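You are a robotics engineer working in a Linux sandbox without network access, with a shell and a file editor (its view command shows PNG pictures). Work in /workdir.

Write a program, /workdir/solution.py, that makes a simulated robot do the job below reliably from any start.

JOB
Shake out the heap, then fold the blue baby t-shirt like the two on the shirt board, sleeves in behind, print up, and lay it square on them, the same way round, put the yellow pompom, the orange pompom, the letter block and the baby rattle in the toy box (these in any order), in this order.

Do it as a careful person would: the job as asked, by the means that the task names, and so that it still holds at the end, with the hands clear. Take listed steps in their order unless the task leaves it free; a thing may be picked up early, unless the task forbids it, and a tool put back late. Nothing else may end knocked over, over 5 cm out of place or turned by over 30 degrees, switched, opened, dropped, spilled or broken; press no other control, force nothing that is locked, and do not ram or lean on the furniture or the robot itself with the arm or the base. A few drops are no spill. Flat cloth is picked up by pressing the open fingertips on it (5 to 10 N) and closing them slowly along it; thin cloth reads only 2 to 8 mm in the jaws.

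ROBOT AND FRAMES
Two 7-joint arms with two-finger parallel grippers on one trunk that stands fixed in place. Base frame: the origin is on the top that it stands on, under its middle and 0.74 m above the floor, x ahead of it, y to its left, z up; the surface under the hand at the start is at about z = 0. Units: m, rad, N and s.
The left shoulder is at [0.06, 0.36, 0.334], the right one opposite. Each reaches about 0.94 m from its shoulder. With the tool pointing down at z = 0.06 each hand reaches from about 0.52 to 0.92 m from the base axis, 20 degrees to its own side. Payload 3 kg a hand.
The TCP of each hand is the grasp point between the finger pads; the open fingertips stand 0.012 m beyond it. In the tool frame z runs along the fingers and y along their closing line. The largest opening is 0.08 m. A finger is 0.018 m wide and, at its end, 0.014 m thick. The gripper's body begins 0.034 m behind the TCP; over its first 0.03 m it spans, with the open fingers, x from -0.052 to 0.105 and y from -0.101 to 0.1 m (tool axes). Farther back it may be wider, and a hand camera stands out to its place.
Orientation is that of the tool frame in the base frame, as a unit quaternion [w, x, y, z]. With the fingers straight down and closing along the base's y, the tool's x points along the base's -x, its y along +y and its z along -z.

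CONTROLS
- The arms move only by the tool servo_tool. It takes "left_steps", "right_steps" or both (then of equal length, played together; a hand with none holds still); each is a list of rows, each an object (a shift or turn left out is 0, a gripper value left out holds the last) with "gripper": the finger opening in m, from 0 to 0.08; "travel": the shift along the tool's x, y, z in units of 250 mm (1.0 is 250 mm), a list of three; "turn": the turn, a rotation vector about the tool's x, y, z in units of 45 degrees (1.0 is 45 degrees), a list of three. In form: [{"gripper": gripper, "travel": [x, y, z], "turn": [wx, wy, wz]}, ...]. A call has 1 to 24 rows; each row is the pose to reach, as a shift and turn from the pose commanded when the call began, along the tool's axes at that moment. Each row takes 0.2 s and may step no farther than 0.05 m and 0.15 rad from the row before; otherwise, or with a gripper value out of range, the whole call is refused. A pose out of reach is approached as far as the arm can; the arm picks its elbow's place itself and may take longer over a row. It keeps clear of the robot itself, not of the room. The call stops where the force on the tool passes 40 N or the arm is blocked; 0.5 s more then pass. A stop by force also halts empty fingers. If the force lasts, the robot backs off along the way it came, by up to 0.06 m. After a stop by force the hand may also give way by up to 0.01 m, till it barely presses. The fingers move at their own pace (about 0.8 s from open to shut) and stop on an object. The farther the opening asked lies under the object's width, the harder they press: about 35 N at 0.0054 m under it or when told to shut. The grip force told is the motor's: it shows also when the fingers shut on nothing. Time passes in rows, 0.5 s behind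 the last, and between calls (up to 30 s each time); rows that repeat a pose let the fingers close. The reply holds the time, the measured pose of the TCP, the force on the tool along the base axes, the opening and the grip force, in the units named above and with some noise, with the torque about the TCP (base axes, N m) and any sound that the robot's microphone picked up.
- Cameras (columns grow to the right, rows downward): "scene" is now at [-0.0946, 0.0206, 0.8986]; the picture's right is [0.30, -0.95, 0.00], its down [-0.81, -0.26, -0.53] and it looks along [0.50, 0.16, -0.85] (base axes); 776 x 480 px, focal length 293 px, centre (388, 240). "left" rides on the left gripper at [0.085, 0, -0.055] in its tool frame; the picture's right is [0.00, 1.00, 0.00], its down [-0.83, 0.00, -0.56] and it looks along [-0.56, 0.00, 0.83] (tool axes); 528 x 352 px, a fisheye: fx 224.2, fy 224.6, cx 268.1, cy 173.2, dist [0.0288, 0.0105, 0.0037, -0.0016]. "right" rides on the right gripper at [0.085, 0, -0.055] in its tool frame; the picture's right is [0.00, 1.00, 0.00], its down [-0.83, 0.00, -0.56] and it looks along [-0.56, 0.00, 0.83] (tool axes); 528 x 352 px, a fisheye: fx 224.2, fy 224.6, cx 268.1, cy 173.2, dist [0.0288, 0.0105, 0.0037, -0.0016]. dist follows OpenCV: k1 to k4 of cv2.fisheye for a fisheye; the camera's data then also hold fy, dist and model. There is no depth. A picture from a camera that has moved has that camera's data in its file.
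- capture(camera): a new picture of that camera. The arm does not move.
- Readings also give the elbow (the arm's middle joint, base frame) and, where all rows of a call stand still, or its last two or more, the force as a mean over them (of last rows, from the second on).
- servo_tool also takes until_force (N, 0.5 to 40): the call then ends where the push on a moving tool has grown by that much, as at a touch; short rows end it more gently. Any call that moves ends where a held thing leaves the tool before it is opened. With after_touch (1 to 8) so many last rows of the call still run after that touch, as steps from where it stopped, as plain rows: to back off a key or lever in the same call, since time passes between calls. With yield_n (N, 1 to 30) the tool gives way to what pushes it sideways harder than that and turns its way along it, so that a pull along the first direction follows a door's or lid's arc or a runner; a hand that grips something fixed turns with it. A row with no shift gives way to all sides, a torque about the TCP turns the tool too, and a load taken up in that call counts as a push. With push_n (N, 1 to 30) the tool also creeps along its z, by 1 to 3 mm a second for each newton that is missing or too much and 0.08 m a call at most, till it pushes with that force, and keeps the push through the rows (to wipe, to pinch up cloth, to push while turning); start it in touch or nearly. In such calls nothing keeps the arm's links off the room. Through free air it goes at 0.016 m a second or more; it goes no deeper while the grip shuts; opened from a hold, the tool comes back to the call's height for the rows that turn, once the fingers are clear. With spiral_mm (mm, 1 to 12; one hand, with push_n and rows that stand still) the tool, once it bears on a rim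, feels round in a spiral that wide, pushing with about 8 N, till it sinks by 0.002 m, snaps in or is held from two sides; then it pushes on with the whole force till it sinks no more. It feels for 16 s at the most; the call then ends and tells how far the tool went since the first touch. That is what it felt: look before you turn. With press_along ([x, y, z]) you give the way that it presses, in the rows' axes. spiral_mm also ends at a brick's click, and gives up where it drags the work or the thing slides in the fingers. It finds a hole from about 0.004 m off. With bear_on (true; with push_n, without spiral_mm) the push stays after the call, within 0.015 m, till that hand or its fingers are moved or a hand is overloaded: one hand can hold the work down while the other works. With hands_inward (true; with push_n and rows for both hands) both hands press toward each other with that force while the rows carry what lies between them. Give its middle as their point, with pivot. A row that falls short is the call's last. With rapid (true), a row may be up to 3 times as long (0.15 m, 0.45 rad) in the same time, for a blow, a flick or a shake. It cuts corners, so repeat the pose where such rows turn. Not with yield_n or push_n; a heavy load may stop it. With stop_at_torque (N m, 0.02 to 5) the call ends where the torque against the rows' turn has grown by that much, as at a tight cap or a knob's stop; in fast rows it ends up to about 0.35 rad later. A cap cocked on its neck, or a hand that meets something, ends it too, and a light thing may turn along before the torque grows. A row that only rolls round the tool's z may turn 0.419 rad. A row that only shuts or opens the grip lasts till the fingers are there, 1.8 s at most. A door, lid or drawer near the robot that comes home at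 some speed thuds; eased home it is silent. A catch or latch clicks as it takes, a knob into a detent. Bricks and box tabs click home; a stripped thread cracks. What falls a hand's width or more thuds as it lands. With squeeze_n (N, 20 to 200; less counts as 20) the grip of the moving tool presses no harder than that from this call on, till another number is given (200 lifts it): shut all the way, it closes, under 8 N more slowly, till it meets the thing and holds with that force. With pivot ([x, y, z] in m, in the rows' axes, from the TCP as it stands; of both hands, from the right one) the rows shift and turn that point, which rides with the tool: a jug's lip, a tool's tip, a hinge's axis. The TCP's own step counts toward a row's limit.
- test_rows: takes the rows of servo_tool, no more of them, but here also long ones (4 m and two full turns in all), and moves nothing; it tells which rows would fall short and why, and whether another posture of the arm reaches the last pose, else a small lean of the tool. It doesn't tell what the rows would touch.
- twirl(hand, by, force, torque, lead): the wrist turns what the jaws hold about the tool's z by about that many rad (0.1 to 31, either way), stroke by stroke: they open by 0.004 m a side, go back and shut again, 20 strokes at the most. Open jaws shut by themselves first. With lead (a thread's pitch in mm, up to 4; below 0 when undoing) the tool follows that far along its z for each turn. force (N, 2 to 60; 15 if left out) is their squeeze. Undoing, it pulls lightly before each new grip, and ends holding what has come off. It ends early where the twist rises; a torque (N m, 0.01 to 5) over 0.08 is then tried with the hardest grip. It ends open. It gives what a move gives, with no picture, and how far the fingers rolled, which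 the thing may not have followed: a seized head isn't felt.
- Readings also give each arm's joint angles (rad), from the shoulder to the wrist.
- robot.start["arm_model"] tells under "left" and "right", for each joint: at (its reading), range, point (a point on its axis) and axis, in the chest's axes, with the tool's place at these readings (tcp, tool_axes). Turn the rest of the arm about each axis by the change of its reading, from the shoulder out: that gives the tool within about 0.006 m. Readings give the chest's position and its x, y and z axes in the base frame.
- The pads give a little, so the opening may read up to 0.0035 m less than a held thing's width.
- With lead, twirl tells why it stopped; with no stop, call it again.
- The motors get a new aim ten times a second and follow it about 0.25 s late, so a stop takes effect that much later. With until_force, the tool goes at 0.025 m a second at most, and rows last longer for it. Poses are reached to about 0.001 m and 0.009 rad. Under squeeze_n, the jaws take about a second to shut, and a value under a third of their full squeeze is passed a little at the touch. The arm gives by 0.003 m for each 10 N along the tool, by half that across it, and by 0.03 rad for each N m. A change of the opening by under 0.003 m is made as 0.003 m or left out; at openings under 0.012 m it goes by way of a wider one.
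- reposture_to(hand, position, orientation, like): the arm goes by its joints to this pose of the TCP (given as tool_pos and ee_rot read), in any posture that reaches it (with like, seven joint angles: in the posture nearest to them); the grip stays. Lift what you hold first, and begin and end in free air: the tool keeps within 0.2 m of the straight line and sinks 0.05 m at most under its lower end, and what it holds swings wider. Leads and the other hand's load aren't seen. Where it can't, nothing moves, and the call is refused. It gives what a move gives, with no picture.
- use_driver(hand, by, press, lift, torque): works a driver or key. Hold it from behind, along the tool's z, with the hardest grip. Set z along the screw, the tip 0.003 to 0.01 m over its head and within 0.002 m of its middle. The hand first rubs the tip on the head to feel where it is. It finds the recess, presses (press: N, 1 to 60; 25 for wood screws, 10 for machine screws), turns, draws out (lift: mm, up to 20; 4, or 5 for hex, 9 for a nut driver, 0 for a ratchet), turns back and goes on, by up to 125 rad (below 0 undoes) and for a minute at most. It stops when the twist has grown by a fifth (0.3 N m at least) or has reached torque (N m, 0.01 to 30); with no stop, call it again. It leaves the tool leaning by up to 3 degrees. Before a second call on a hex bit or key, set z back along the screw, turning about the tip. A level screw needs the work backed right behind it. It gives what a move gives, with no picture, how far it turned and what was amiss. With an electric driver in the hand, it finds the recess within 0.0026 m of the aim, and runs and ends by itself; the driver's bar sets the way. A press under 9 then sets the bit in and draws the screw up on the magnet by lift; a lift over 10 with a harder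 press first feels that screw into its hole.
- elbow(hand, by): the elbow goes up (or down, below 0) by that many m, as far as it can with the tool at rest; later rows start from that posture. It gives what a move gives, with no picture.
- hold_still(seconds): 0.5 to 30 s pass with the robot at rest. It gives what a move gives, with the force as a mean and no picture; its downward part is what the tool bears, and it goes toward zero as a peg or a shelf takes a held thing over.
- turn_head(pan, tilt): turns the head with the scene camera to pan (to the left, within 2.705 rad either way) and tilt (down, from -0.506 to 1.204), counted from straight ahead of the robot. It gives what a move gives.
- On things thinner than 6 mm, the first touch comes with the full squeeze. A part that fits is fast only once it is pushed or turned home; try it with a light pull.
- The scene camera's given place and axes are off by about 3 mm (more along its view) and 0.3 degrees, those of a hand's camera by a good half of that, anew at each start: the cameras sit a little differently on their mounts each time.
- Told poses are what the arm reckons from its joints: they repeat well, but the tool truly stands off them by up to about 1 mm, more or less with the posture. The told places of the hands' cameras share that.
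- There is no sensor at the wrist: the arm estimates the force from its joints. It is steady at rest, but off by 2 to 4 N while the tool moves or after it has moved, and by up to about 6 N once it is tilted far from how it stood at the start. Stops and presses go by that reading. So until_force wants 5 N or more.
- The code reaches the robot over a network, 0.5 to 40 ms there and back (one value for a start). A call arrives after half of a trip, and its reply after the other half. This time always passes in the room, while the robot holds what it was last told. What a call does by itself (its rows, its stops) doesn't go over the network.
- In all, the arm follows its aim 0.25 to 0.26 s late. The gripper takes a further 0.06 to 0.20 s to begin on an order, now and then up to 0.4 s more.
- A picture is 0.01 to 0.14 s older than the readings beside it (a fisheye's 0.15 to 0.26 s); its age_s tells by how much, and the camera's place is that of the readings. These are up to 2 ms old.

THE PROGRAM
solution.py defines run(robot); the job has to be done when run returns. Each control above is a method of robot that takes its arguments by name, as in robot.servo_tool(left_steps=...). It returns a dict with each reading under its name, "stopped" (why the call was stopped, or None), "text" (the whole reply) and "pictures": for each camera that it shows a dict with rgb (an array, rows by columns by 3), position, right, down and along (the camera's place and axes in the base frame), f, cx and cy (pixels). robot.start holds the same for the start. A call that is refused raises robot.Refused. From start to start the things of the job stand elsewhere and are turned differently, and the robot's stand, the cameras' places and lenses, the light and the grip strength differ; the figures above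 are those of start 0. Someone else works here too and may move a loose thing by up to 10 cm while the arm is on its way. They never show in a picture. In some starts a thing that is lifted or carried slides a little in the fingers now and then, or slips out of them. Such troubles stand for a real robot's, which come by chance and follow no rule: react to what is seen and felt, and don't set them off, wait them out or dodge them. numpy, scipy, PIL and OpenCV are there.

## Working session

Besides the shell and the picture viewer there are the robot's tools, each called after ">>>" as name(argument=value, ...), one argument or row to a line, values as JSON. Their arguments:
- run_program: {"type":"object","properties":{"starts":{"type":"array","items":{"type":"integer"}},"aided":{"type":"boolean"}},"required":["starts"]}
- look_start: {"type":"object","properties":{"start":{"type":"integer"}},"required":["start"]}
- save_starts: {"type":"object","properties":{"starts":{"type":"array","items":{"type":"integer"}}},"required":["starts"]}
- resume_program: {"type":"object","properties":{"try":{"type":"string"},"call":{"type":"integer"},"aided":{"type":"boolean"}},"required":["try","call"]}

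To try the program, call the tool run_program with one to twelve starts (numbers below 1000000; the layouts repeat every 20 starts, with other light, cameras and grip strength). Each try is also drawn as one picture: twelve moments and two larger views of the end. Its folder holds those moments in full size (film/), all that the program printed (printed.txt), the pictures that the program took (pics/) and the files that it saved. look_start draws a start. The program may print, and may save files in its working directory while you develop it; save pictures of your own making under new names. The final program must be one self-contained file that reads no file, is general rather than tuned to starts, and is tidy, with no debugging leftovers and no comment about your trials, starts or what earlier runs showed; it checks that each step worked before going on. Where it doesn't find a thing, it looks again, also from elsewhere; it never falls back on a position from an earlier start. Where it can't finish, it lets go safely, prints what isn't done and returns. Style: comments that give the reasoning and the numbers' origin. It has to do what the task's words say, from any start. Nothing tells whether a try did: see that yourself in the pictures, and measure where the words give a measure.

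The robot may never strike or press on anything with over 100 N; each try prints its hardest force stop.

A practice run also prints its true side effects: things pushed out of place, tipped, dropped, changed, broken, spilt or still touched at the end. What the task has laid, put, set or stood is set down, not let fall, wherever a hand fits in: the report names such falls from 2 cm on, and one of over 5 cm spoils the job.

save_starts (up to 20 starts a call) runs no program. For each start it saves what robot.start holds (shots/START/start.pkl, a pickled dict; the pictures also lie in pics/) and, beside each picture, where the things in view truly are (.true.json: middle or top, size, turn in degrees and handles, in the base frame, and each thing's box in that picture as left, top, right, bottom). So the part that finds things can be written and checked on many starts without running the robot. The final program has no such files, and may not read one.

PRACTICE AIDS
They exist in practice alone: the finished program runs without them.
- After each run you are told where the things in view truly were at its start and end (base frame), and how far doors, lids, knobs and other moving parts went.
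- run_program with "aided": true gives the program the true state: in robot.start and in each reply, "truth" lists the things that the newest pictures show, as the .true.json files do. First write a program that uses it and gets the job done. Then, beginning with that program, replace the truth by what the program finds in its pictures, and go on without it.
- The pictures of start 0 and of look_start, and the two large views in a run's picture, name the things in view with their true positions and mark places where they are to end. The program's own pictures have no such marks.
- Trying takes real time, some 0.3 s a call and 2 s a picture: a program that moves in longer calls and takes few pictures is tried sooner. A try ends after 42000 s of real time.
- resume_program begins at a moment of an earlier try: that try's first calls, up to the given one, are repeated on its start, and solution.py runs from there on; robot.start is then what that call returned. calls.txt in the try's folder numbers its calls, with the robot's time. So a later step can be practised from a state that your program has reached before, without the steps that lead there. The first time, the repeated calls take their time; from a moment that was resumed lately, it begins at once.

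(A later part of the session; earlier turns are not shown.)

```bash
        note('bundle', place.world((low + high) / 2), np.degrees(place.heading).round(1), 'sides', high - low, 'fill', round(blob.area / np.prod(high - low), 2))
        return Place(place.world((low + high) / 2), place.heading), high - low, blob

    def find_pile_again(self):
        for shift in (0, -0.08, 0.08):
            self.rig.move({'right': Pose(self.desk.pile.at + (shift, -0.07), 0.38, np.pi / 2)}, rest=1)
            pile = find_pile([self.rig.picture('right')])
            if pile:
                return pile
        raise Setback('the pile of folded shirts was not found')

    def lay_on_pile(self, place, sides, blob, ground, aim, flip):
        """Hang the bundle from the middle of its fold and draw it onto the pile, collar end first.

        The face that leads comes to lie underneath, so the hand's turn decides which face ends on top.
        """
        out, drop = place.heading + np.pi, sides[0] - BITE
        at, back = place.world((BITE - sides[0] / 2, 0)), unit(aim.heading)
        turn = aim.heading - place.heading + np.pi * flip
        end_at, low = aim.world((BITE - sides[0] / 2, 0)), PILE_TOP + FINGERTIP + 0.012

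        def paths(pose, lean):
            end = Pose(end_at, low + 0.08 * lean, pose.facing + turn, 0, lean * unit(bearing(end_at - SHOULDER['right'])))
            behind = end.but(at=end_at + (drop + 2 * DRAG) * back, z=PILE_TOP + drop + 0.06, lean=(0, 0))
            lifting = [pose.but(z=pose.z + 0.04), pose.but(at=pose.at - drop / 2 * unit(out), z=behind.z, lean=(0, 0)), behind]
            return lifting, [behind.but(z=behind.z - 0.025), end.but(at=end_at + DRAG * back, z=end.z + 0.02), end]

        # Close to its own foot the arm gets down only with the tool's top leaning outward.
        for lean, side in itertools.product((0, 0.1, 0.2, 0.3, 0.4), (1, -1)):
            first = facing_for('right', at, out)
            pose = Pose(at, ground + FINGERTIP, first + np.pi * (side < 0))
            lifting, laying = paths(pose, lean)
            if (all(abs(wrist_turn('right', p)) < WRIST_RANGE for p in (pose, *laying))
                    and self.rig.reaches({'right': [pose.raised(0.15), pose, *lifting, *laying, laying[-1].but(at=end_at - 0.008 * back)]})):
                break
        else:
            raise Setback('the pile cannot be reached with the folded shirt')
        note('lay_on_pile lean', lean, 'aim', aim.at, np.degrees(aim.heading).round(1))
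        poses, _ = self.pinch(blob, {'right': pose}, out, ground)
        lifting, laying = paths(poses['right'], lean)
        self.carry({'right': lifting}, step=0.03, rest=2)
        self.rig.picture('scene'); self.rig.picture('right')  # dev
        self.carry({'right': laying}, step=0.025)
        self.rig.picture('scene')  # dev
        self.release(['right'])

    def fold_and_pile(self):
        place = self.open_out(True)
        place, blob = self.fold_sides(place)
        place = self.fold_across(place, blob)
        self.rig.move({'left': PARKED['left']})
        pile = self.find_pile_again()
        place, sides, blob = self.measure_bundle(place, 0)
        self.lay_on_pile(place, sides, blob, 0, pile, True)
        place, sides, blob = self.measure_bundle(pile, PILE_TOP)
        note('on pile', pile.own(place.at), np.degrees(wrap(place.heading - pile.heading)).round(1))


ROUNDS = 4
BUNDLE = Outline([(-0.089, -0.078), (0.073, -0.085), (0.089, -0.048), (0.078, 0), (0.089, 0.048), (0.073, 0.085), (-0.089, 0.078)])
E
cat > ../t_plan.py <<'E'
import os,glob,sys,time,json; os.chdir('/tmp')
for f in sorted(glob.glob('/workdir/src/[1-7]*.py')): exec(open(f).read())
sys.path.insert(0,'/workdir'); import common as C
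note=print
PT={0:(0.449,-0.544,3),2:(0.387,-0.342,5),3:(0.483,-0.539,11),5:(0.427,-0.523,-4),7:(0.488,-0.461,37),8:(0.452,-0.326,31),9:(0.444,-0.567,31),10:(0.378,-0.373,-26),11:(0.419,-0.535,29),12:(0.428,-0.46,13),14:(0.396,-0.519,-15),17:(0.444,-0.431,-13),18:(0.349,-0.473,-37),1:(0.467,-0.449,-9),4:(0.475,-0.41,1),6:(0.43,-0.55,12),13:(0.44,-0.40,-24),15:(0.43,-0.45,-22),16:(0.335,-0.425,-25),19:(0.435,-0.5,35)}
def desk(s):
    T=json.load(open(f'/workdir/shots/{s}/pics/000_scene.true.json'))['things']
    tb=[t for t in T if t['name']=='toy box' and 'centre' in t][0]
    return Desk(Place(tb['centre'][:2],np.radians(tb['yaw']+90)),Place(PT[s][:2],np.radians(PT[s][2])))
if __name__=='__main__':
  for s in range(20):
    d=desk(s); S=Shirt(None,d); out=f'{s:2d} lane {d.lane:.2f}'; t=time.time()
    for h in HOLDS:
        for flip in (0,1):
            c,p,_,_=S.landings(h,h.grips,flip)[0]; m=p.world((0.17,0))
            out+=f' | {np.sqrt(c)*1000:2.0f}({np.sqrt(S.folding_cost(p))*1000:2.0f}) {m[0]:.2f},{m[1]:.2f} {np.degrees(p.heading):3.0f}'
    print(out,round((time.time()-t)/4,1))
E
cd ..; python t_plan.py
```

```text
 0 lane -0.16 | 22(19) 0.44,-0.22 320 | 11(11) 0.44,-0.24 240 |  2( 0) 0.44,-0.21  90 | 15(15) 0.44,-0.23 240 2.3
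 1 lane -0.15 | 35(32) 0.43,-0.15  90 | 40(36) 0.34,-0.13 120 | 10(10) 0.45,-0.15  80 | 33(27) 0.42,-0.13  80 2.4
 2 lane -0.08 | 50(36) 0.42,-0.06  80 | 51(36) 0.42,-0.06  80 | 35(34) 0.39,-0.07  80 | 35(34) 0.39,-0.07  80 2.3
 3 lane -0.16 |  7( 5) 0.44,-0.22 320 |  9( 9) 0.44,-0.23 240 |  2( 0) 0.44,-0.21  90 | 14(10) 0.43,-0.23 240 2.4
 4 lane -0.14 | 46(41) 0.43,-0.14  90 | 45(41) 0.34,-0.12 120 | 37(37) 0.44,-0.13  80 | 41(40) 0.42,-0.11  80 2.3
 5 lane -0.17 | 47(39) 0.41,-0.24 310 | 44(44) 0.38,-0.20 240 | 26(26) 0.43,-0.21  90 | 48(47) 0.43,-0.22 240 2.4
 6 lane -0.17 | 31(17) 0.41,-0.24 310 | 24(23) 0.47,-0.24 250 |  2( 0) 0.44,-0.22  90 | 27(25) 0.46,-0.24 240 2.4
 7 lane -0.16 | 45(36) 0.42,-0.14  60 | 36(33) 0.34,-0.14 120 | 35(34) 0.44,-0.16  80 | 47(44) 0.38,-0.17 110 2.4
 8 lane -0.06 | 48(47) 0.32,-0.05  70 | 53(53) 0.32,-0.06 270 | 46(45) 0.36,-0.06  70 | 54(51) 0.45,-0.07  80 2.3
 9 lane -0.17 | 29(18) 0.44,-0.23 320 | 28(28) 0.41,-0.20 240 |  2( 0) 0.44,-0.22  90 | 31(28) 0.41,-0.21 240 2.3
10 lane -0.08 | 20(16) 0.39,-0.06  80 | 29(15) 0.41,-0.06  80 | 11(11) 0.44,-0.07  80 | 11(11) 0.44,-0.07  80 2.3
11 lane -0.19 | 43(26) 0.44,-0.19  80 | 45(44) 0.40,-0.25 230 | 27(26) 0.44,-0.19  80 | 54(45) 0.38,-0.17 100 2.3
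12 lane -0.14 |  2( 0) 0.44,-0.15 310 |  2( 0) 0.43,-0.14 250 |  2( 0) 0.43,-0.12  90 |  2( 0) 0.43,-0.11  90 2.5
13 lane -0.09 | 20(13) 0.39,-0.06  80 | 37(13) 0.42,-0.06  80 |  5( 4) 0.42,-0.07  80 |  5( 4) 0.42,-0.07  80 2.3
14 lane -0.14 | 10( 8) 0.43,-0.15  90 |  2( 0) 0.43,-0.21 230 |  2( 0) 0.44,-0.19  90 |  4( 0) 0.43,-0.21 230 2.3
15 lane -0.14 |  8( 3) 0.44,-0.13  70 | 26(26) 0.44,-0.16 250 |  3( 0) 0.44,-0.12  80 |  3( 0) 0.42,-0.10  80 2.2
16 lane -0.13 | 16(12) 0.44,-0.14  70 | 33(33) 0.43,-0.15 240 |  3( 0) 0.45,-0.13  80 |  8( 6) 0.42,-0.12  80 2.2
17 lane -0.16 | 43(25) 0.45,-0.15  80 | 56(55) 0.41,-0.19 240 | 29(27) 0.44,-0.15  80 | 43(36) 0.42,-0.14  80 2.2
18 lane -0.17 | 39(17) 0.45,-0.16  80 | 39(37) 0.46,-0.24 240 | 20(18) 0.45,-0.17  80 | 45(35) 0.42,-0.15  80 2.3
19 lane -0.15 | 14( 9) 0.43,-0.16  90 | 33(33) 0.41,-0.17 240 |  4( 2) 0.44,-0.14  80 | 19(12) 0.42,-0.13  80 2.3
```

```bash
cd /workdir; ls; wc -l src/* dev/*; cat src/10_head.py src/40_rig.py
```

```text
common.py
dev
lg.py
ov.py
pics
runs
shots
solution.py
src
start0
t_fit.py
t_plan.py
t_things.py
   86 src/10_head.py
  173 src/20_vision.py
   81 src/30_things.py
  144 src/40_rig.py
   69 src/50_desk.py
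  518 src/60_shirt.py
  202 src/70_toys.py
   62 dev/base.py
   15 dev/e1.py
   11 dev/e2.py
   16 dev/e3.py
   61 dev/e4.py
   35 dev/e5.py
   12 dev/e6.py
   88 dev/fit.py
   26 dev/log.py
   36 dev/vis0.py
 1635 total
"""Shake out a baby t-shirt, fold it like those on the shirt board, lay it on them, and box the toys.

All seeing is done in top views: a picture is projected onto a level plane, things are cut out by
colour, and their known outlines are matched to the cut-outs. Lengths are in m, angles in rad.
"""
import itertools

import cv2
import numpy as np
from scipy.spatial import cKDTree
from scipy.spatial.transform import Rotation

HANDS = ('left', 'right')
SHOULDER = {'left': np.array([0.06, 0.36]), 'right': np.array([0.06, -0.36])}


class Setback(Exception):
    """A step did not work; the caller looks again and tries anew."""


class GiveUp(Exception):
    """A part of the job cannot be done."""


def report(setback):
    print(f'Trying again: {setback}.')


# ---------------------------------------------------------------- plane geometry

def unit(angle):
    return np.stack([np.cos(angle), np.sin(angle)], -1)


def bearing(v):
    return float(np.arctan2(v[1], v[0]))


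def wrap(angle, period=2 * np.pi):
    return (angle + period / 2) % period - period / 2


def length(v):
    return np.linalg.norm(v, axis=-1)


def turned(points, angle):
    points = np.asarray(points, float)
    c, s = np.cos(angle), np.sin(angle)
    return np.stack([c * points[..., 0] - s * points[..., 1], s * points[..., 0] + c * points[..., 1]], -1)


def rectangle(along, across):
    return np.array([(-1, -1), (1, -1), (1, 1), (-1, 1)]) * (along / 2, across / 2)


def edge_points(polygon, step=0.005):
    """Evenly spaced points round a polygon, with their outward normals."""
    polygon = np.asarray(polygon, float)
    if cv2.contourArea(polygon.astype(np.float32), oriented=True) < 0:
        polygon = polygon[::-1]
    ring = np.vstack([polygon, polygon[:1]])
    run = np.r_[0, np.cumsum(length(np.diff(ring, axis=0)))]
    at = np.arange(0, run[-1], step)
    points = np.stack([np.interp(at, run, ring[:, k]) for k in (0, 1)], 1)
    way = np.roll(points, -2, 0) - np.roll(points, 2, 0)
    return points, turned(way, -np.pi / 2) / np.maximum(length(way), 1e-9)[:, None]


def beyond(polygon, points):
    """How far each point lies outside a polygon (below 0: inside)."""
    ring = np.asarray(polygon, np.float32)
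    return -np.array([cv2.pointPolygonTest(ring, (float(x), float(y)), True) for x, y in points])


class Place:
    """Where a flat thing lies: the origin of its own frame and the bearing of its first axis."""

    def __init__(self, at, heading):
        self.at, self.heading = np.array(at, float), float(heading)

    def world(self, own):
        return self.at + turned(own, self.heading)

    def own(self, world):
        return turned(np.asarray(world) - self.at, -self.heading)


# ---------------------------------------------------------------- moving

STRAIGHT_DOWN = np.diag([-1.0, 1.0, -1.0])
FINGERTIP = 0.012       # the fingertips stand this far beyond the TCP
WRIST_RANGE = 2.55      # the last joint turns 2.9 either way; the rest is left for the elbow's swing


class Pose:
    """A hand pointing down: TCP, the bearing toward which its camera looks, and the lean of its top.

    The jaws close across that bearing. `grip` None keeps the opening.
    """

    def __init__(self, at, z, facing, grip=None, lean=(0, 0)):
        self.at, self.z, self.facing = np.array(at, float), float(z), float(facing)
        self.grip, self.lean = grip, np.array(lean, float)

    def but(self, **changes):
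        return Pose(**{**vars(self), **changes})

    def raised(self, z):
        """The pose backed off along the fingers to height z."""
        return self.but(at=self.at + self.lean * (z - self.z), z=z)

    def axes(self):
        tip = Rotation.from_rotvec([-self.lean[1], self.lean[0], 0]) * Rotation.from_rotvec([0, 0, self.facing])
        return tip.as_matrix() @ STRAIGHT_DOWN


def wrist_middle(hand, at):
    """The facing at which the last joint stands in the middle of its range."""
    return bearing(at - SHOULDER[hand]) + (-np.pi / 4 if hand == 'left' else np.pi / 4)


def wrist_turn(hand, pose):
    return wrap(pose.facing - wrist_middle(hand, pose.at))


def facing_for(hand, at, closing, like=None):
    """Of the two facings that close the jaws along a bearing, the one nearer to `like` or to mid-range."""
    middle = wrist_middle(hand, at)
    like = middle if like is None else like
    options = [f for f in (closing - np.pi / 2, closing + np.pi / 2) if abs(wrap(f - middle)) < WRIST_RANGE]
    return min(options, key=lambda f: abs(wrap(f - like)))


def each(poses, change):
    return {hand: change(pose) for hand, pose in poses.items()}


class Rig:
    """The robot, commanded by lists of poses for one hand or both."""

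    def __init__(self, robot):
        self.robot, self.state = robot, robot.start

    def call(self, tool, **arguments):
        try:
            reply = getattr(self.robot, tool)(**arguments)
        except self.robot.Refused as refusal:
            raise Setback(f'{tool} was refused: {refusal}') from refusal
        if 'left_tool_pos' in reply:
            self.state = reply
        return reply

    def picture(self, camera):
        return self.call('capture', camera=camera)['pictures'][camera]

    def opening(self, hand):
        return self.state[hand + '_gripper_width']

    def measured(self, hand):
        w, x, y, z = self.state[hand + '_ee_rot']
        return np.array(self.state[hand + '_tool_pos'], float), Rotation.from_quat([x, y, z, w]).as_matrix()

    def pose(self, hand):
        tcp, axes = self.measured(hand)
        top = -axes[:2, 2]
        lean = top * np.arcsin(min(length(top), 1)) / max(length(top), 1e-9)
        level = Rotation.from_rotvec([lean[1], -lean[0], 0]).as_matrix() @ axes
        return Pose(tcp[:2], tcp[2], bearing(-level[:2, 0]), lean=lean)

    def paths(self, goals, step, turn):
        """Poses from where the hands are through their goals, in step with each other.

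        A wrist turns through the middle of its range, never across the gap between its ends.
        """
        goals = {hand: [poses] if isinstance(poses, Pose) else poses for hand, poses in goals.items()}
        last, paths = {hand: self.pose(hand) for hand in goals}, {hand: [] for hand in goals}
        for stage in zip(*goals.values()):
            legs, count = [], 1
            for hand, b in zip(goals, stage):
                a = last[hand]
                swing = wrap(wrist_middle(hand, b.at) - wrist_middle(hand, a.at)) + wrist_turn(hand, b) - wrist_turn(hand, a)
                count = max(count, np.hypot(length(b.at - a.at), b.z - a.z) / step,
                            np.hypot(swing, length(b.lean - a.lean)) / turn)
                legs.append((hand, a, b, swing))
                last[hand] = b
            for hand, a, b, swing in legs:
                paths[hand] += [Pose(a.at + t * (b.at - a.at), a.z + t * (b.z - a.z), a.facing + t * swing, b.grip,
                                     a.lean + t * (b.lean - a.lean))
                                for t in np.linspace(0, 1, int(np.ceil(count)) + 1)[1:]]
        return paths

    def rows(self, hand, poses):
        """Poses as the servo's rows: along the tool's axes, in units of 0.25 m and 45 degrees."""
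        tcp, axes = self.measured(hand)
        return [{'travel': (axes.T @ (np.r_[pose.at, pose.z] - tcp) / 0.25).tolist(),
                 'turn': (Rotation.from_matrix(axes.T @ pose.axes()).as_rotvec() / (np.pi / 4)).tolist(),
                 **({} if pose.grip is None else {'gripper': float(pose.grip)})} for pose in poses]

    def reaches(self, goals):
        """Whether the arms can go through these poses without meeting a limit or each other."""
        paths = self.paths(goals, step=0.3, turn=0.8)
        count = len(next(iter(paths.values())))
        keep = np.unique(np.linspace(0, count - 1, 24).round().astype(int))
        rows = {hand + '_steps': self.rows(hand, [path[k] for k in keep]) for hand, path in paths.items()}
        return 'every row is in reach' in self.call('test_rows', **rows)['text']

    def play(self, paths, **options):
        """Send rows, 24 to a call; gives the reason if the robot stopped."""
        for first in range(0, len(next(iter(paths.values()))), 24):
            rows = {hand + '_steps': self.rows(hand, path[first:first + 24]) for hand, path in paths.items()}
            stopped = self.call('servo_tool', **rows, **options)['stopped']
            if stopped:
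                return stopped
        return None

    def move(self, goals, step=0.04, rest=0):
        """Go through the goals. The steps stay a little under the servo's limits of 0.05 m and 0.15 rad."""
        paths = {hand: path + path[-1:] * rest for hand, path in self.paths(goals, step, 0.125).items()}
        stopped = self.play(paths)
        for hand, path in paths.items():
            if stopped or length(self.measured(hand)[0] - np.r_[path[-1].at, path[-1].z]) > 0.02:
                raise Setback(f'the {hand} hand did not get where it was sent: {stopped}')

    def feel_down(self, goals):
        """Lower the hands to their goals or to the first touch; 6 N is just over the reading's error."""
        return bool(self.play(self.paths(goals, 0.01, 0.1), until_force=6))

    def grip(self, openings, **options):
        self.call('servo_tool', **{hand + '_steps': [{'gripper': float(v)}] for hand, v in openings.items()}, **options)
```

```bash
cd /workdir; cat src/60_shirt.py
```

```text
# ---------------------------------------------------------------- the shirt

# The shirt's own axes: the first runs from the hem to the collar, the second across. The outline
# was measured on the shirt lying flat: hem, side, armpit, sleeve, shoulder, neck.
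HALF_SHIRT = np.array([(0, 0), (0, 0.128), (0.192, 0.130), (0.181, 0.180), (0.249, 0.215), (0.304, 0.117),
                       (0.341, 0.048), (0.331, 0.028), (0.328, 0)])
SHIRT = Outline(np.vstack([HALF_SHIRT, HALF_SHIRT[-2:0:-1] * (1, -1)]))
SHIRT_LENGTH, PRINT_AT = 0.341, np.array([0.22, 0])

BITE = 0.022            # a pinch takes in this much cloth from the edge
PINCH_OPENING = 0.04    # so the outer finger lands beside the cloth and sweeps the edge up
DRAG = 0.025            # laid cloth is drawn on by this much, which pulls it straight

# The side folds taper like the pile's: as wide as it at the shoulders, and at the hem so narrow
# that the two flaps meet in the middle, where one pinch takes both.
SIDE_CREASE = np.array([(0, 0.068), (0.32, 0.083)])
SIDE_GRIPS = np.array([(0.02, 0.128 - BITE), (0.232, 0.206 - BITE)])
# The cross fold brings the hem to just under the back of the neck.
CROSS_CREASE = 0.161


class Hold:
    """Two points by which the shirt hangs open, because all of it lies to one side of their line."""

    def __init__(self, *grips):
        self.grips = np.array(grips)
        line = Place(self.grips.mean(0), bearing(self.grips[1] - self.grips[0]) + np.pi / 2)
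        if line.own(PRINT_AT)[0] > 0:
            line.heading += np.pi
        self.out = line.heading
        ahead, aside = line.own(SHIRT.points).T
        self.drop = -ahead.min()
        self.edge = (ahead > -0.01) & (np.abs(aside) < length(self.grips[1] - self.grips[0]) / 2 + 0.015)

    def is_free(self, place, blob):
        cloth = beyond(blob.polygon, place.world(self.grips)).max() < -0.005
        return cloth and SHIRT.shown(place, blob)[self.edge].mean() > 0.7


HOLDS = [Hold((0.288, 0.105), (0.288, -0.105)), Hold((BITE, 0.112), (BITE, -0.112))]


def two_hands(points, out, line=None, spread=0.0):
    """Poses for pinching at two points, the left hand at the first, with both cameras turned outward.

    Where one hand stands ahead of the other, its forearm passes close by; their tops then lean apart.
    """
    line = bearing(points[0] - points[1]) if line is None else line
    facing = out + np.pi / 2 * np.sign(wrap(line - out))
    lean = (spread + (0 if abs(wrap(line - 1.25)) < 0.95 else 0.2)) * unit(facing)
    return {'left': Pose(points[0], FINGERTIP, facing + np.pi, lean=lean),
            'right': Pose(points[1], FINGERTIP, facing, lean=-lean)}


def crossing(points):
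    """How far the line from the right hand to the left is turned from where the arms like it best."""
    return wrap(bearing(points[0] - points[1]) - np.pi / 2)


def left_first(points):
    return points if points[0, 1] > points[1, 1] else points[::-1]


def mirrored(points, crease):
    line = Place(crease[0], bearing(crease[1] - crease[0]))
    return line.world(line.own(points) * (1, -1))


def side_fold(place, side):
    """The crease, the outward bearing and the hands' poses for turning one side in."""
    crease = place.world(SIDE_CREASE * (1, side))
    out = bearing(crease[1] - crease[0]) + side * np.pi / 2
    return crease, out, two_hands(left_first(place.world(SIDE_GRIPS * (1, side))), out)


def astride(pose, out):
    """The open hand's pose for a pinch: its inner finger stands where the shut jaws will."""
    return pose.but(at=pose.at + unit(out) * PINCH_OPENING / 2, grip=PINCH_OPENING)


def lack(gap, wanted):
    return np.maximum(wanted - gap, 0) ** 2


def reach_room(hand, at):
    """How far a point lies inside the ring that a hand reaches pointing down, 0.22 to 0.81 from its shoulder."""
    away = length(at - SHOULDER[hand])
    return np.minimum(away - 0.22, 0.81 - away)


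def print_is_up(place, blob):
    # A flap may cover most of the duck; its head alone is some 80 cells.
    return (length(place.own(GRID[blob.view.duck() & blob.mask]) - PRINT_AT) < 0.045).sum() > 25


def lies_flat(place, blob):
    """Nothing sticks out, the collar lies open, and no more is missing than a curled corner or two."""
    shown = SHIRT.shown(place, blob)
    missing = beyond(blob.polygon, place.world(SHIRT.points))
    collar = (SHIRT.points[:, 0] > 0.31)
    return (shown.mean() > 0.7 and beyond(SHIRT.polygon, place.own(blob.rim)).max() < 0.022
            and missing.max() < 0.03 and missing[collar].max() < 0.013)


def span(place, blob, first=-1.0, last=1.0):
    """The least and greatest own coordinates of a blob, within a stretch along its first axis."""
    own = place.own(blob.points)
    own = own[(own[:, 0] > first) & (own[:, 0] < last)]
    if not len(own):
        raise Setback('the shirt is not where it was left')
    return np.percentile(own, [0.3, 99.7], axis=0)


class Shirt:
    """Everything that is done to the blue shirt."""

    def __init__(self, rig, desk):
        self.rig, self.desk = rig, desk
        self.holding = set()

    # ---- looking

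    def seen_by(self, cameras, z=0.004):
        blob = TopView([self.rig.picture(camera) for camera in cameras], z).shirt()
        if blob is None:
            raise Setback('the shirt is not in view')
        return blob

    def look(self):
        """The shirt from the head, with the arms out of the way; failing that, from a hand."""
        self.rig.move(PARKED)
        try:
            return self.seen_by(['scene'])
        except Setback:
            self.rig.move({'left': Pose((0.3, 0.2), 0.45, -0.5), 'right': Pose((0.3, -0.3), 0.45, 0)}, rest=1)
            return self.seen_by(HANDS)

    def look_closely(self, place):
        """The whole shirt from both hands, one over each end; their cameras are the better aligned."""
        ends = left_first(place.world([(0.02, 0), (0.31, 0)]))
        self.rig.move(each(two_hands(ends, place.heading + np.pi / 2), lambda pose: pose.but(z=0.27, lean=(0, 0))), rest=1)
        blob = self.seen_by(HANDS)
        return SHIRT.settle(place, blob), blob

    # ---- handling cloth

    def pinch(self, blob, poses, out, ground=0.0, bite=BITE):
        """Pinch the edge of the cloth at one or two poses, which were planned on `blob`.

        A last look from just above puts them right; the correction is given back as a function of points.
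        """
        self.rig.move(each(poses, lambda pose: astride(pose, out).raised(ground + 0.14)), rest=1)
        near = self.seen_by(poses, ground + 0.004)
        known = Outline(blob.polygon - blob.centre)
        shift = known.settle(Place(blob.centre, 0), near)
        if np.mean(np.abs(beyond(known.polygon, shift.own(near.rim))) < 0.008) < 0.6:
            shift = Place(blob.centre, 0)

        def corrected(points):
            return shift.world(points - blob.centre)

        out += shift.heading
        for hand, pose in poses.items():
            ray = corrected(pose.at) + np.arange(-0.02, 0.05, 0.002)[:, None] * unit(out)
            cloth = np.nonzero(beyond(near.polygon, ray) < 0)[0]
            if not len(cloth) or cloth[-1] == len(ray) - 1:
                raise Setback('the edge of the shirt is no longer where it was seen')
            poses = {**poses, hand: pose.but(at=ray[cloth[-1]] - bite * unit(out), facing=pose.facing + shift.heading)}
        self.rig.move(each(poses, lambda pose: astride(pose, out).raised(ground + 0.04)))
        self.rig.feel_down(each(poses, lambda pose: astride(pose, out).raised(ground + 0.006)))
        # The hand follows the closing jaws so that the inner finger stands still and drags nothing.
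        paths = {}
        for hand in poses:
            start = self.rig.pose(hand)
            paths[hand] = [start.but(at=start.at - unit(out) * t * PINCH_OPENING / 2, grip=(1 - t) * PINCH_OPENING)
                           for t in (0, 0, 0.2, 0.4, 0.6, 0.8, 1)]
        self.holding |= set(poses)
        self.rig.play(paths, push_n=7)
        self.rig.grip(dict.fromkeys(poses, 0))
        self.check_hold()
        return {hand: pose.but(z=self.rig.pose(hand).z, grip=0) for hand, pose in poses.items()}, corrected

    def check_hold(self):
        # Empty jaws read 0; the thinnest hold reads 0.002.
        if any(self.rig.opening(hand) < 0.001 for hand in self.holding):
            raise Setback('the cloth is not in the jaws')

    def carry(self, goals, **options):
        self.rig.move(goals, **options)
        self.check_hold()

    def release(self, hands):
        self.rig.grip(dict.fromkeys(hands, 0.03))
        self.holding -= set(hands)
        self.rig.move({hand: self.rig.pose(hand).raised(self.rig.pose(hand).z + 0.09) for hand in hands})

    def shake(self, times):
        """Jerk the hands up and down by 0.1, as fast as rows go."""
        paths = {}
        for hand in self.holding:
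            pose = self.rig.pose(hand)
            paths[hand] = [pose.but(z=pose.z + 0.1), pose] * times + [pose]
        self.rig.play(paths, rapid=True)
        self.check_hold()

    def put_down(self):
        """After a setback: lower what is still held onto the free desk, open the hands and lift them."""
        held = {hand: self.rig.pose(hand) for hand in self.holding if self.rig.opening(hand) > 0.001}
        empty = [hand for hand in HANDS if hand not in held]
        self.rig.grip(dict.fromkeys(empty or HANDS, PINCH_OPENING)) if empty else None
        self.holding = set()
        if empty:
            self.rig.move({hand: [self.rig.pose(hand).raised(max(self.rig.pose(hand).z, 0.2)), PARKED[hand]] for hand in empty})
        if held:
            if max(pose.z for pose in held.values()) > 0.1:
                shift = (0.42, self.desk.lane) - np.mean([pose.at for pose in held.values()], 0)
                self.rig.move(each(held, lambda pose: [pose.but(z=0.45), pose.but(at=pose.at + shift, z=0.45),
                                                       pose.but(at=pose.at + shift, z=0.06)]))
            self.release(held)

    # ---- shaking out

    def pinch_tip(self, hand, blob, merit, bite=BITE):
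        """Pinch the shirt at the best point of its rim that the hand has room for."""
        tried = []
        for point in blob.rim[np.argsort(-merit(blob.rim))]:
            if any(length(point - other) < 0.025 for other in tried):
                continue
            tried.append(point)
            out = bearing(point - blob.points[length(blob.points - point) < 0.045].mean(0))
            at = point - bite * unit(out)
            pose = Pose(at, FINGERTIP, facing_for(hand, at, out, like=-0.5 if hand == 'left' else 0.4))
            start = astride(pose, out)
            if (hand_room(self.desk.blocks, start) > 0.004 and room(self.desk.blocks, start.at, 0.005) > -0.004
                    and self.rig.reaches({hand: [start.raised(0.14), start, pose]})):
                return self.pinch(blob, {hand: pose}, out, bite=bite)[0][hand]
        raise Setback('no edge of the shirt can be reached')

    def loosen(self, blob):
        """Lift the heap by its rim, shake it and draw it toward the robot: a corner trails farthest."""
        lane = self.desk.lane
        self.rig.move({'left': Pose(blob.centre - 0.02 * unit(-0.5), 0.28, -0.5, PINCH_OPENING)}, rest=1)
        blob = self.seen_by(['left'], 0.012)
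        # A deep grip would lift the heap as a clump, so the point that stands out most is taken.
        pose = self.pinch_tip('left', blob, lambda rim: length(rim - blob.centre), bite=0.03)
        high = Pose((0.53, lane), 0.47, -0.6)
        self.carry({'left': [pose.but(z=0.15), high]})
        self.shake(3)
        self.carry({'left': [high.but(z=0.36), high.but(at=(0.21, lane), z=0.04)]})
        self.release(['left'])

    def stretch_out(self, blob, toward):
        """Hang the shirt from the corner that lies farthest `toward`, then from that and the lowest one.

        Laid down from there it is smooth, with at most a fold along the line between the two.
        """
        lane, far = self.desk.lane, min(self.desk.wall - 0.1, 0.65)
        pose = self.pinch_tip('right', blob, lambda rim: rim @ unit(toward))
        # From corner to corner the shirt is 0.43 long.
        high = Pose((0.25, lane), 0.5, 0.3)
        self.carry({'right': [pose.but(z=0.15), high]})
        self.shake(3)
        self.carry({'right': [high.but(at=(0.22, lane), z=0.44), Pose((far, lane), 0.05, 0)]})
        near = self.pinch_tip('left', self.seen_by(['scene'], 0.008), lambda rim: -rim[:, 0])
        apart = length(near.at - (far, lane))
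        # The lowest point hangs up to 0.27 under the hands; it is laid beginning beside the toy board.
        right = Pose((far - 0.04, lane + 0.15), 0.36, 0)
        left = right.but(at=right.at - (apart - 0.02, 0))
        self.carry({'left': [near.but(z=0.1), left], 'right': [Pose((far - 0.01, lane), 0.12, 0), right]})
        self.rig.play(self.rig.paths({'left': left.but(at=left.at - (min(0.07, 0.425 - apart), 0))}, 0.01, 0.1), until_force=5)
        left = self.rig.pose('left')
        poses = {'left': left.but(at=left.at + (0.008, 0)), 'right': right}
        self.carry(poses)
        self.shake(2)
        self.carry(each(poses, lambda pose: [pose.but(z=0.27), pose.but(at=pose.at - (0, 0.27), z=0.035)]))
        self.release(HANDS)

    # ---- laying out flat, print down

    def folding_cost(self, place, shifts=np.zeros(2)):
        """How cramped the folding would be at a place, or at many shifts of it; 0 with room to spare."""
        blocks = self.desk.blocks
        cost = lack(room(blocks, place.world(SHIRT.points[::3]) + shifts[..., None, :], 0.002).min(-1), 0.02)
        for side in (1, -1):
            _, out, poses = side_fold(place, side)
            for hand, pose in each(poses, lambda pose: astride(pose, out)).items():
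                cost = cost + lack(hand_room(blocks, pose, shifts), 0.015) + lack(reach_room(hand, pose.at + shifts), 0.03)
        hem = Pose(place.world((0, 0)), FINGERTIP + 0.003, place.heading + np.pi / 2)
        hem_room = np.maximum(*(hand_room(blocks, hem.but(facing=hem.facing + turn), shifts) for turn in (0, np.pi)))
        return cost + lack(hem_room, 0.009)

    def landings(self, hold, grips, flip):
        """Places for the shirt, best first, each with the hands' last poses and the way that they go."""
        grips, out = (grips * (1, -1), -hold.out) if flip else (grips, hold.out)
        middles = np.stack(np.meshgrid(np.arange(0.32, 0.54, 0.015), self.desk.lane + np.arange(-0.15, 0.06, 0.01)), -1)
        middles, found = middles.reshape(-1, 2), []
        for heading in np.radians(np.arange(0, 360, 10)):
            place = Place(-SHIRT_LENGTH / 2 * unit(heading), heading)
            if abs(crossing(place.world(grips))) > 1.75:
                continue
            way, ends = unit(heading + out), two_hands(place.world(grips), heading + out)
            trail = place.world(SHIRT.points[::3]) - DRAG * way + middles[:, None]
            cost = self.folding_cost(place, middles) + lack(room(self.desk.blocks, trail, 0.004).min(-1), 0.005)
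            for hand, end in ends.items():
                start = end.but(at=end.at - (hold.drop + 2 * DRAG) * way, z=hold.drop)
                for pose in (start, end.but(z=0.035)):
                    cost += lack(hand_room(self.desk.blocks, pose, middles), 0.015)
                    cost += lack(reach_room(hand, pose.at + middles), 0.03)
            # Among equals: clear of everything, and with the hands side by side rather than in line.
            cost += 1e-3 * lack(room(self.desk.blocks, trail, 0).min(-1), 0.1) + 1e-6 * crossing(place.world(grips)) ** 2
            best = middles[cost.argmin()]
            found.append((cost.min(), Place(place.at + best, heading), place.world(grips) + best, heading + out))
        return sorted(found, key=lambda landing: landing[0])

    def laying_path(self, poses, grips, out, drop, spread):
        """From a two-handed pinch to hanging behind the landing, and from there down onto it."""
        start = np.array([poses[hand].at for hand in HANDS])
        apart, height = length(start[0] - start[1]), drop + 0.1
        way, first, last = unit(out), crossing(start), crossing(grips)
        behind = grips.mean(0) - (drop + 2 * DRAG) * way

        def pair(middle, line, z):
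            line += np.pi / 2
            points = middle + np.outer((0.5, -0.5), apart * unit(line))
            return each(two_hands(points, line + np.pi / 2, spread=spread), lambda pose: pose.but(z=z, grip=0))

        # The hands keep their distance while their line turns, so the cloth stays spread.
        lifting = [pair(start.mean(0), first, 0.07), pair(start.mean(0), first, height)]
        lifting += [pair(start.mean(0) + t * (behind - start.mean(0)), first + t * (last - first), height)
                    for t in np.linspace(0, 1, 2 + int(abs(last - first) / 0.3))[1:]]
        ends = next((ends for z in np.arange(0.026, 0.07, 0.004) for ends in [pair(grips.mean(0), last, z)]
                     if min(hand_room(self.desk.blocks, pose) for pose in ends.values()) > 0.006), None)
        # Going down as fast as ahead lays the cloth without drawing it; the last stretch draws it straight.
        laying = [pair(behind, last, drop + 0.035), pair(grips.mean(0) - DRAG * way, last, 0.045), ends]
        return [{hand: [stage[hand] for stage in stages] for hand in HANDS} for stages in (lifting, laying)] if ends else None

    def lay_out(self, place, blob, hold):
        """Hang the shirt from both hands and lay it print down where there is room to fold it."""
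        flip, out, options = print_is_up(place, blob), place.heading + hold.out, []
        for grips in (hold.grips, hold.grips[::-1]):
            if abs(crossing(place.world(grips))) < 1.8:
                options += [(*landing, grips) for landing in self.landings(hold, grips, flip)[:4]]
        for (cost, target, ends, way, grips), spread in itertools.product(sorted(options, key=lambda o: o[0]), (0, 0.15)):
            poses = two_hands(place.world(grips), out, spread=spread)
            paths = self.laying_path(poses, ends, way, hold.drop, spread)
            starts = each(poses, lambda pose: astride(pose, out))
            if paths is None or min(hand_room(self.desk.blocks, pose) for pose in starts.values()) < -0.003:
                continue
            if self.rig.reaches({hand: [starts[hand].raised(0.14), starts[hand], *paths[0][hand], *paths[1][hand]] for hand in HANDS}):
                break
        else:
            return False
        note('lay_out', 'flip', flip, 'from', place.world((0.17, 0)), np.degrees(place.heading).round(), 'to', target.world((0.17, 0)), np.degrees(target.heading).round(), 'cost', np.sqrt(cost).round(3), 'grips', grips.tolist(), 'spread', spread)
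        poses, _ = self.pinch(blob, poses, out)
        lifting, laying = self.laying_path(poses, ends, way, hold.drop, spread)
        self.carry(lifting)
        self.shake(2)
        self.rig.picture('scene')  # dev
        self.carry(laying, step=0.035)
        self.rig.picture('scene')  # dev
        self.release(HANDS)
        return True

    def open_out(self, fresh):
        """Bring the shirt to lie flat and print down; gives its place. A fresh heap is always shaken."""
        layings = 0
        for _ in range(ROUNDS):
            try:
                blob = self.look()
                place = SHIRT.find(blob)[0]
                holds = [hold for hold in HOLDS if hold.is_free(place, blob)]
                note('open_out: area', round(blob.area, 4), 'shown', SHIRT.shown(place, blob).mean().round(2), 'flat', lies_flat(place, blob), 'up', print_is_up(place, blob), 'holds', [HOLDS.index(h) for h in holds], 'cost', np.sqrt(self.folding_cost(place)).round(3), 'at', place.world((0.17, 0)), np.degrees(place.heading).round())
                if not fresh and lies_flat(place, blob) and not print_is_up(place, blob):
                    if self.folding_cost(place) < (0.03 + 0.005 * layings) ** 2:
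                        return place
                # Another hold may mend what the last one left, so they take turns.
                holds = holds[layings % 2:] + holds[:layings % 2]
                if not fresh and layings < 4 and any(self.lay_out(place, blob, hold) for hold in holds):
                    layings += 1
                    continue
                layings, toward = 0, np.pi / 2
                # Even folded twice the shirt covers more than this.
                if fresh or blob.area < 0.033:
                    self.loosen(blob)
                    blob, toward = self.look(), 0
                self.stretch_out(blob, toward)
                fresh = False
            except Setback as setback:
                report(setback)
                self.put_down()
        raise GiveUp('the shirt could not be laid out flat')

    # ---- folding

    def turn_over(self, poses, crease, layers):
        """Carry pinched cloth over a crease to its mirror image, in an arc flat enough to leave it slack."""
        goals = {}
        for hand, pose in poses.items():
            end = mirrored(pose.at, crease)
            middle, rise = (pose.at + end) / 2, max(0.35 * length(end - pose.at), 0.03)
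            # Each layer of the shirt lies about 0.005 thick.
            low = FINGERTIP + 0.005 * (layers + 1)
            goals[hand] = [pose.but(at=middle + (pose.at - middle) * np.cos(t), z=pose.z + (low - pose.z) * t / np.pi + rise * np.sin(t))
                           for t in np.linspace(0, np.pi, 7)[1:]]
        self.carry(goals, step=0.03)
        self.rig.picture('scene')  # dev
        self.release(poses)

    def fold_sides(self, place):
        """Turn both sides in, sleeves and all; gives the place and the look of the strip."""
        place, blob = self.look_closely(place)
        for layers, side in enumerate((1, -1), 1):
            for attempt in range(2):
                crease, out, poses = side_fold(place, side)
                poses, corrected = self.pinch(blob, poses, out)
                self.turn_over(poses, corrected(crease), layers)
                place, blob = self.look_closely(place)
                edges = np.array([np.max(side * span(place, blob, a, a + 0.06)[:, 1]) for a in np.arange(0, 0.3, 0.06)])
                note('side', side, 'edges', edges, 'length', span(place, blob)[:, 0])
                if edges.max() < 0.1 and edges[2:].min() > 0.06:
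                    break
                if attempt or edges.max() < 0.18:
                    raise Setback('a side of the shirt did not fold in straight')
        return place, blob

    def fold_across(self, place, blob):
        """Bring the hem up to the collar; gives the place of the bundle, whose print is underneath."""
        hem, collar = span(place, blob)[:, 0]
        at, out = place.world((hem + BITE, span(place, blob, last=hem + 0.05)[:, 1].mean())), place.heading + np.pi
        options = [(hand, Pose(at, FINGERTIP + 0.003, out + turn)) for hand in HANDS for turn in (-np.pi / 2, np.pi / 2)]
        options.sort(key=lambda option: abs(wrist_turn(*option)) + length(at - SHOULDER[option[0]]))
        crease = place.world([((hem + collar) / 2 + CROSS_CREASE - SHIRT_LENGTH / 2, b) for b in (0, 1)])
        for hand, pose in options:
            other = HANDS[hand == 'left']
            goals = [astride(pose, out).raised(0.14), astride(pose, out), pose.but(at=mirrored(at, crease), z=0.04)]
            if (abs(wrist_turn(hand, pose)) < WRIST_RANGE and hand_room(self.desk.blocks, goals[1]) > 0
                    and self.rig.reaches({hand: [self.rig.pose(hand), *goals], other: [PARKED[other]] * 4})):
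                break
        else:
            raise Setback('the hem cannot be reached')
        self.rig.move({other: PARKED[other]})
        poses, corrected = self.pinch(blob, {hand: pose}, out)
        self.turn_over(poses, corrected(crease), 4)
        return Place(place.world((collar - PILE_SIZE[0] / 2, 0)), place.heading)

    # ---- onto the pile

    def measure_bundle(self, place, ground):
        """Look down on the folded shirt from the right hand; gives its place, its sides and the blob."""
        facing = facing_for('right', place.at, place.heading)
        self.rig.move({'left': PARKED['left'], 'right': Pose(place.at - 0.05 * unit(facing), ground + 0.3, facing, PINCH_OPENING)}, rest=1)
        blob = self.seen_by(['right'], ground + 0.012)
        if not blob.whole:
            raise Setback('the folded shirt is not where it was left')
        place = BUNDLE.settle(Place(blob.centre, place.heading), blob)
        low, high = span(place, blob)
        note('bundle', place.world((low + high) / 2), np.degrees(place.heading).round(1), 'sides', high - low, 'fill', round(blob.area / np.prod(high - low), 2))
        return Place(place.world((low + high) / 2), place.heading), high - low, blob

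    def find_pile_again(self):
        for shift in (0, -0.08, 0.08):
            self.rig.move({'right': Pose(self.desk.pile.at + (shift, -0.07), 0.38, np.pi / 2)}, rest=1)
            pile = find_pile([self.rig.picture('right')])
            if pile:
                return pile
        raise Setback('the pile of folded shirts was not found')

    def lay_on_pile(self, place, sides, blob, ground, aim, flip):
        """Hang the bundle from the middle of its fold and draw it onto the pile, collar end first.

        The face that leads comes to lie underneath, so the hand's turn decides which face ends on top.
        """
        out, drop = place.heading + np.pi, sides[0] - BITE
        at, back = place.world((BITE - sides[0] / 2, 0)), unit(aim.heading)
        turn = aim.heading - place.heading + np.pi * flip
        end_at, low = aim.world((BITE - sides[0] / 2, 0)), PILE_TOP + FINGERTIP + 0.012

        def paths(pose, lean):
            end = Pose(end_at, low + 0.08 * lean, pose.facing + turn, 0, lean * unit(bearing(end_at - SHOULDER['right'])))
            behind = end.but(at=end_at + (drop + 2 * DRAG) * back, z=PILE_TOP + drop + 0.06, lean=(0, 0))
            lifting = [pose.but(z=pose.z + 0.04), pose.but(at=pose.at - drop / 2 * unit(out), z=behind.z, lean=(0, 0)), behind]
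            return lifting, [behind.but(z=behind.z - 0.025), end.but(at=end_at + DRAG * back, z=end.z + 0.02), end]

        # Close to its own foot the arm gets down only with the tool's top leaning outward.
        for lean, side in itertools.product((0, 0.1, 0.2, 0.3, 0.4), (1, -1)):
            first = facing_for('right', at, out)
            pose = Pose(at, ground + FINGERTIP, first + np.pi * (side < 0))
            lifting, laying = paths(pose, lean)
            if (all(abs(wrist_turn('right', p)) < WRIST_RANGE for p in (pose, *laying))
                    and self.rig.reaches({'right': [pose.raised(0.15), pose, *lifting, *laying, laying[-1].but(at=end_at - 0.008 * back)]})):
                break
        else:
            raise Setback('the pile cannot be reached with the folded shirt')
        note('lay_on_pile lean', lean, 'aim', aim.at, np.degrees(aim.heading).round(1))
        poses, _ = self.pinch(blob, {'right': pose}, out, ground)
        lifting, laying = paths(poses['right'], lean)
        self.carry({'right': lifting}, step=0.03, rest=2)
        self.rig.picture('scene'); self.rig.picture('right')  # dev
        self.carry({'right': laying}, step=0.025)
        self.rig.picture('scene')  # dev
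        self.release(['right'])

    def fold_and_pile(self):
        place = self.open_out(True)
        place, blob = self.fold_sides(place)
        place = self.fold_across(place, blob)
        self.rig.move({'left': PARKED['left']})
        pile = self.find_pile_again()
        place, sides, blob = self.measure_bundle(place, 0)
        self.lay_on_pile(place, sides, blob, 0, pile, True)
        place, sides, blob = self.measure_bundle(pile, PILE_TOP)
        note('on pile', pile.own(place.at), np.degrees(wrap(place.heading - pile.heading)).round(1))


ROUNDS = 4
BUNDLE = Outline([(-0.089, -0.078), (0.073, -0.085), (0.089, -0.048), (0.078, 0), (0.089, 0.048), (0.073, 0.085), (-0.089, 0.078)])
```

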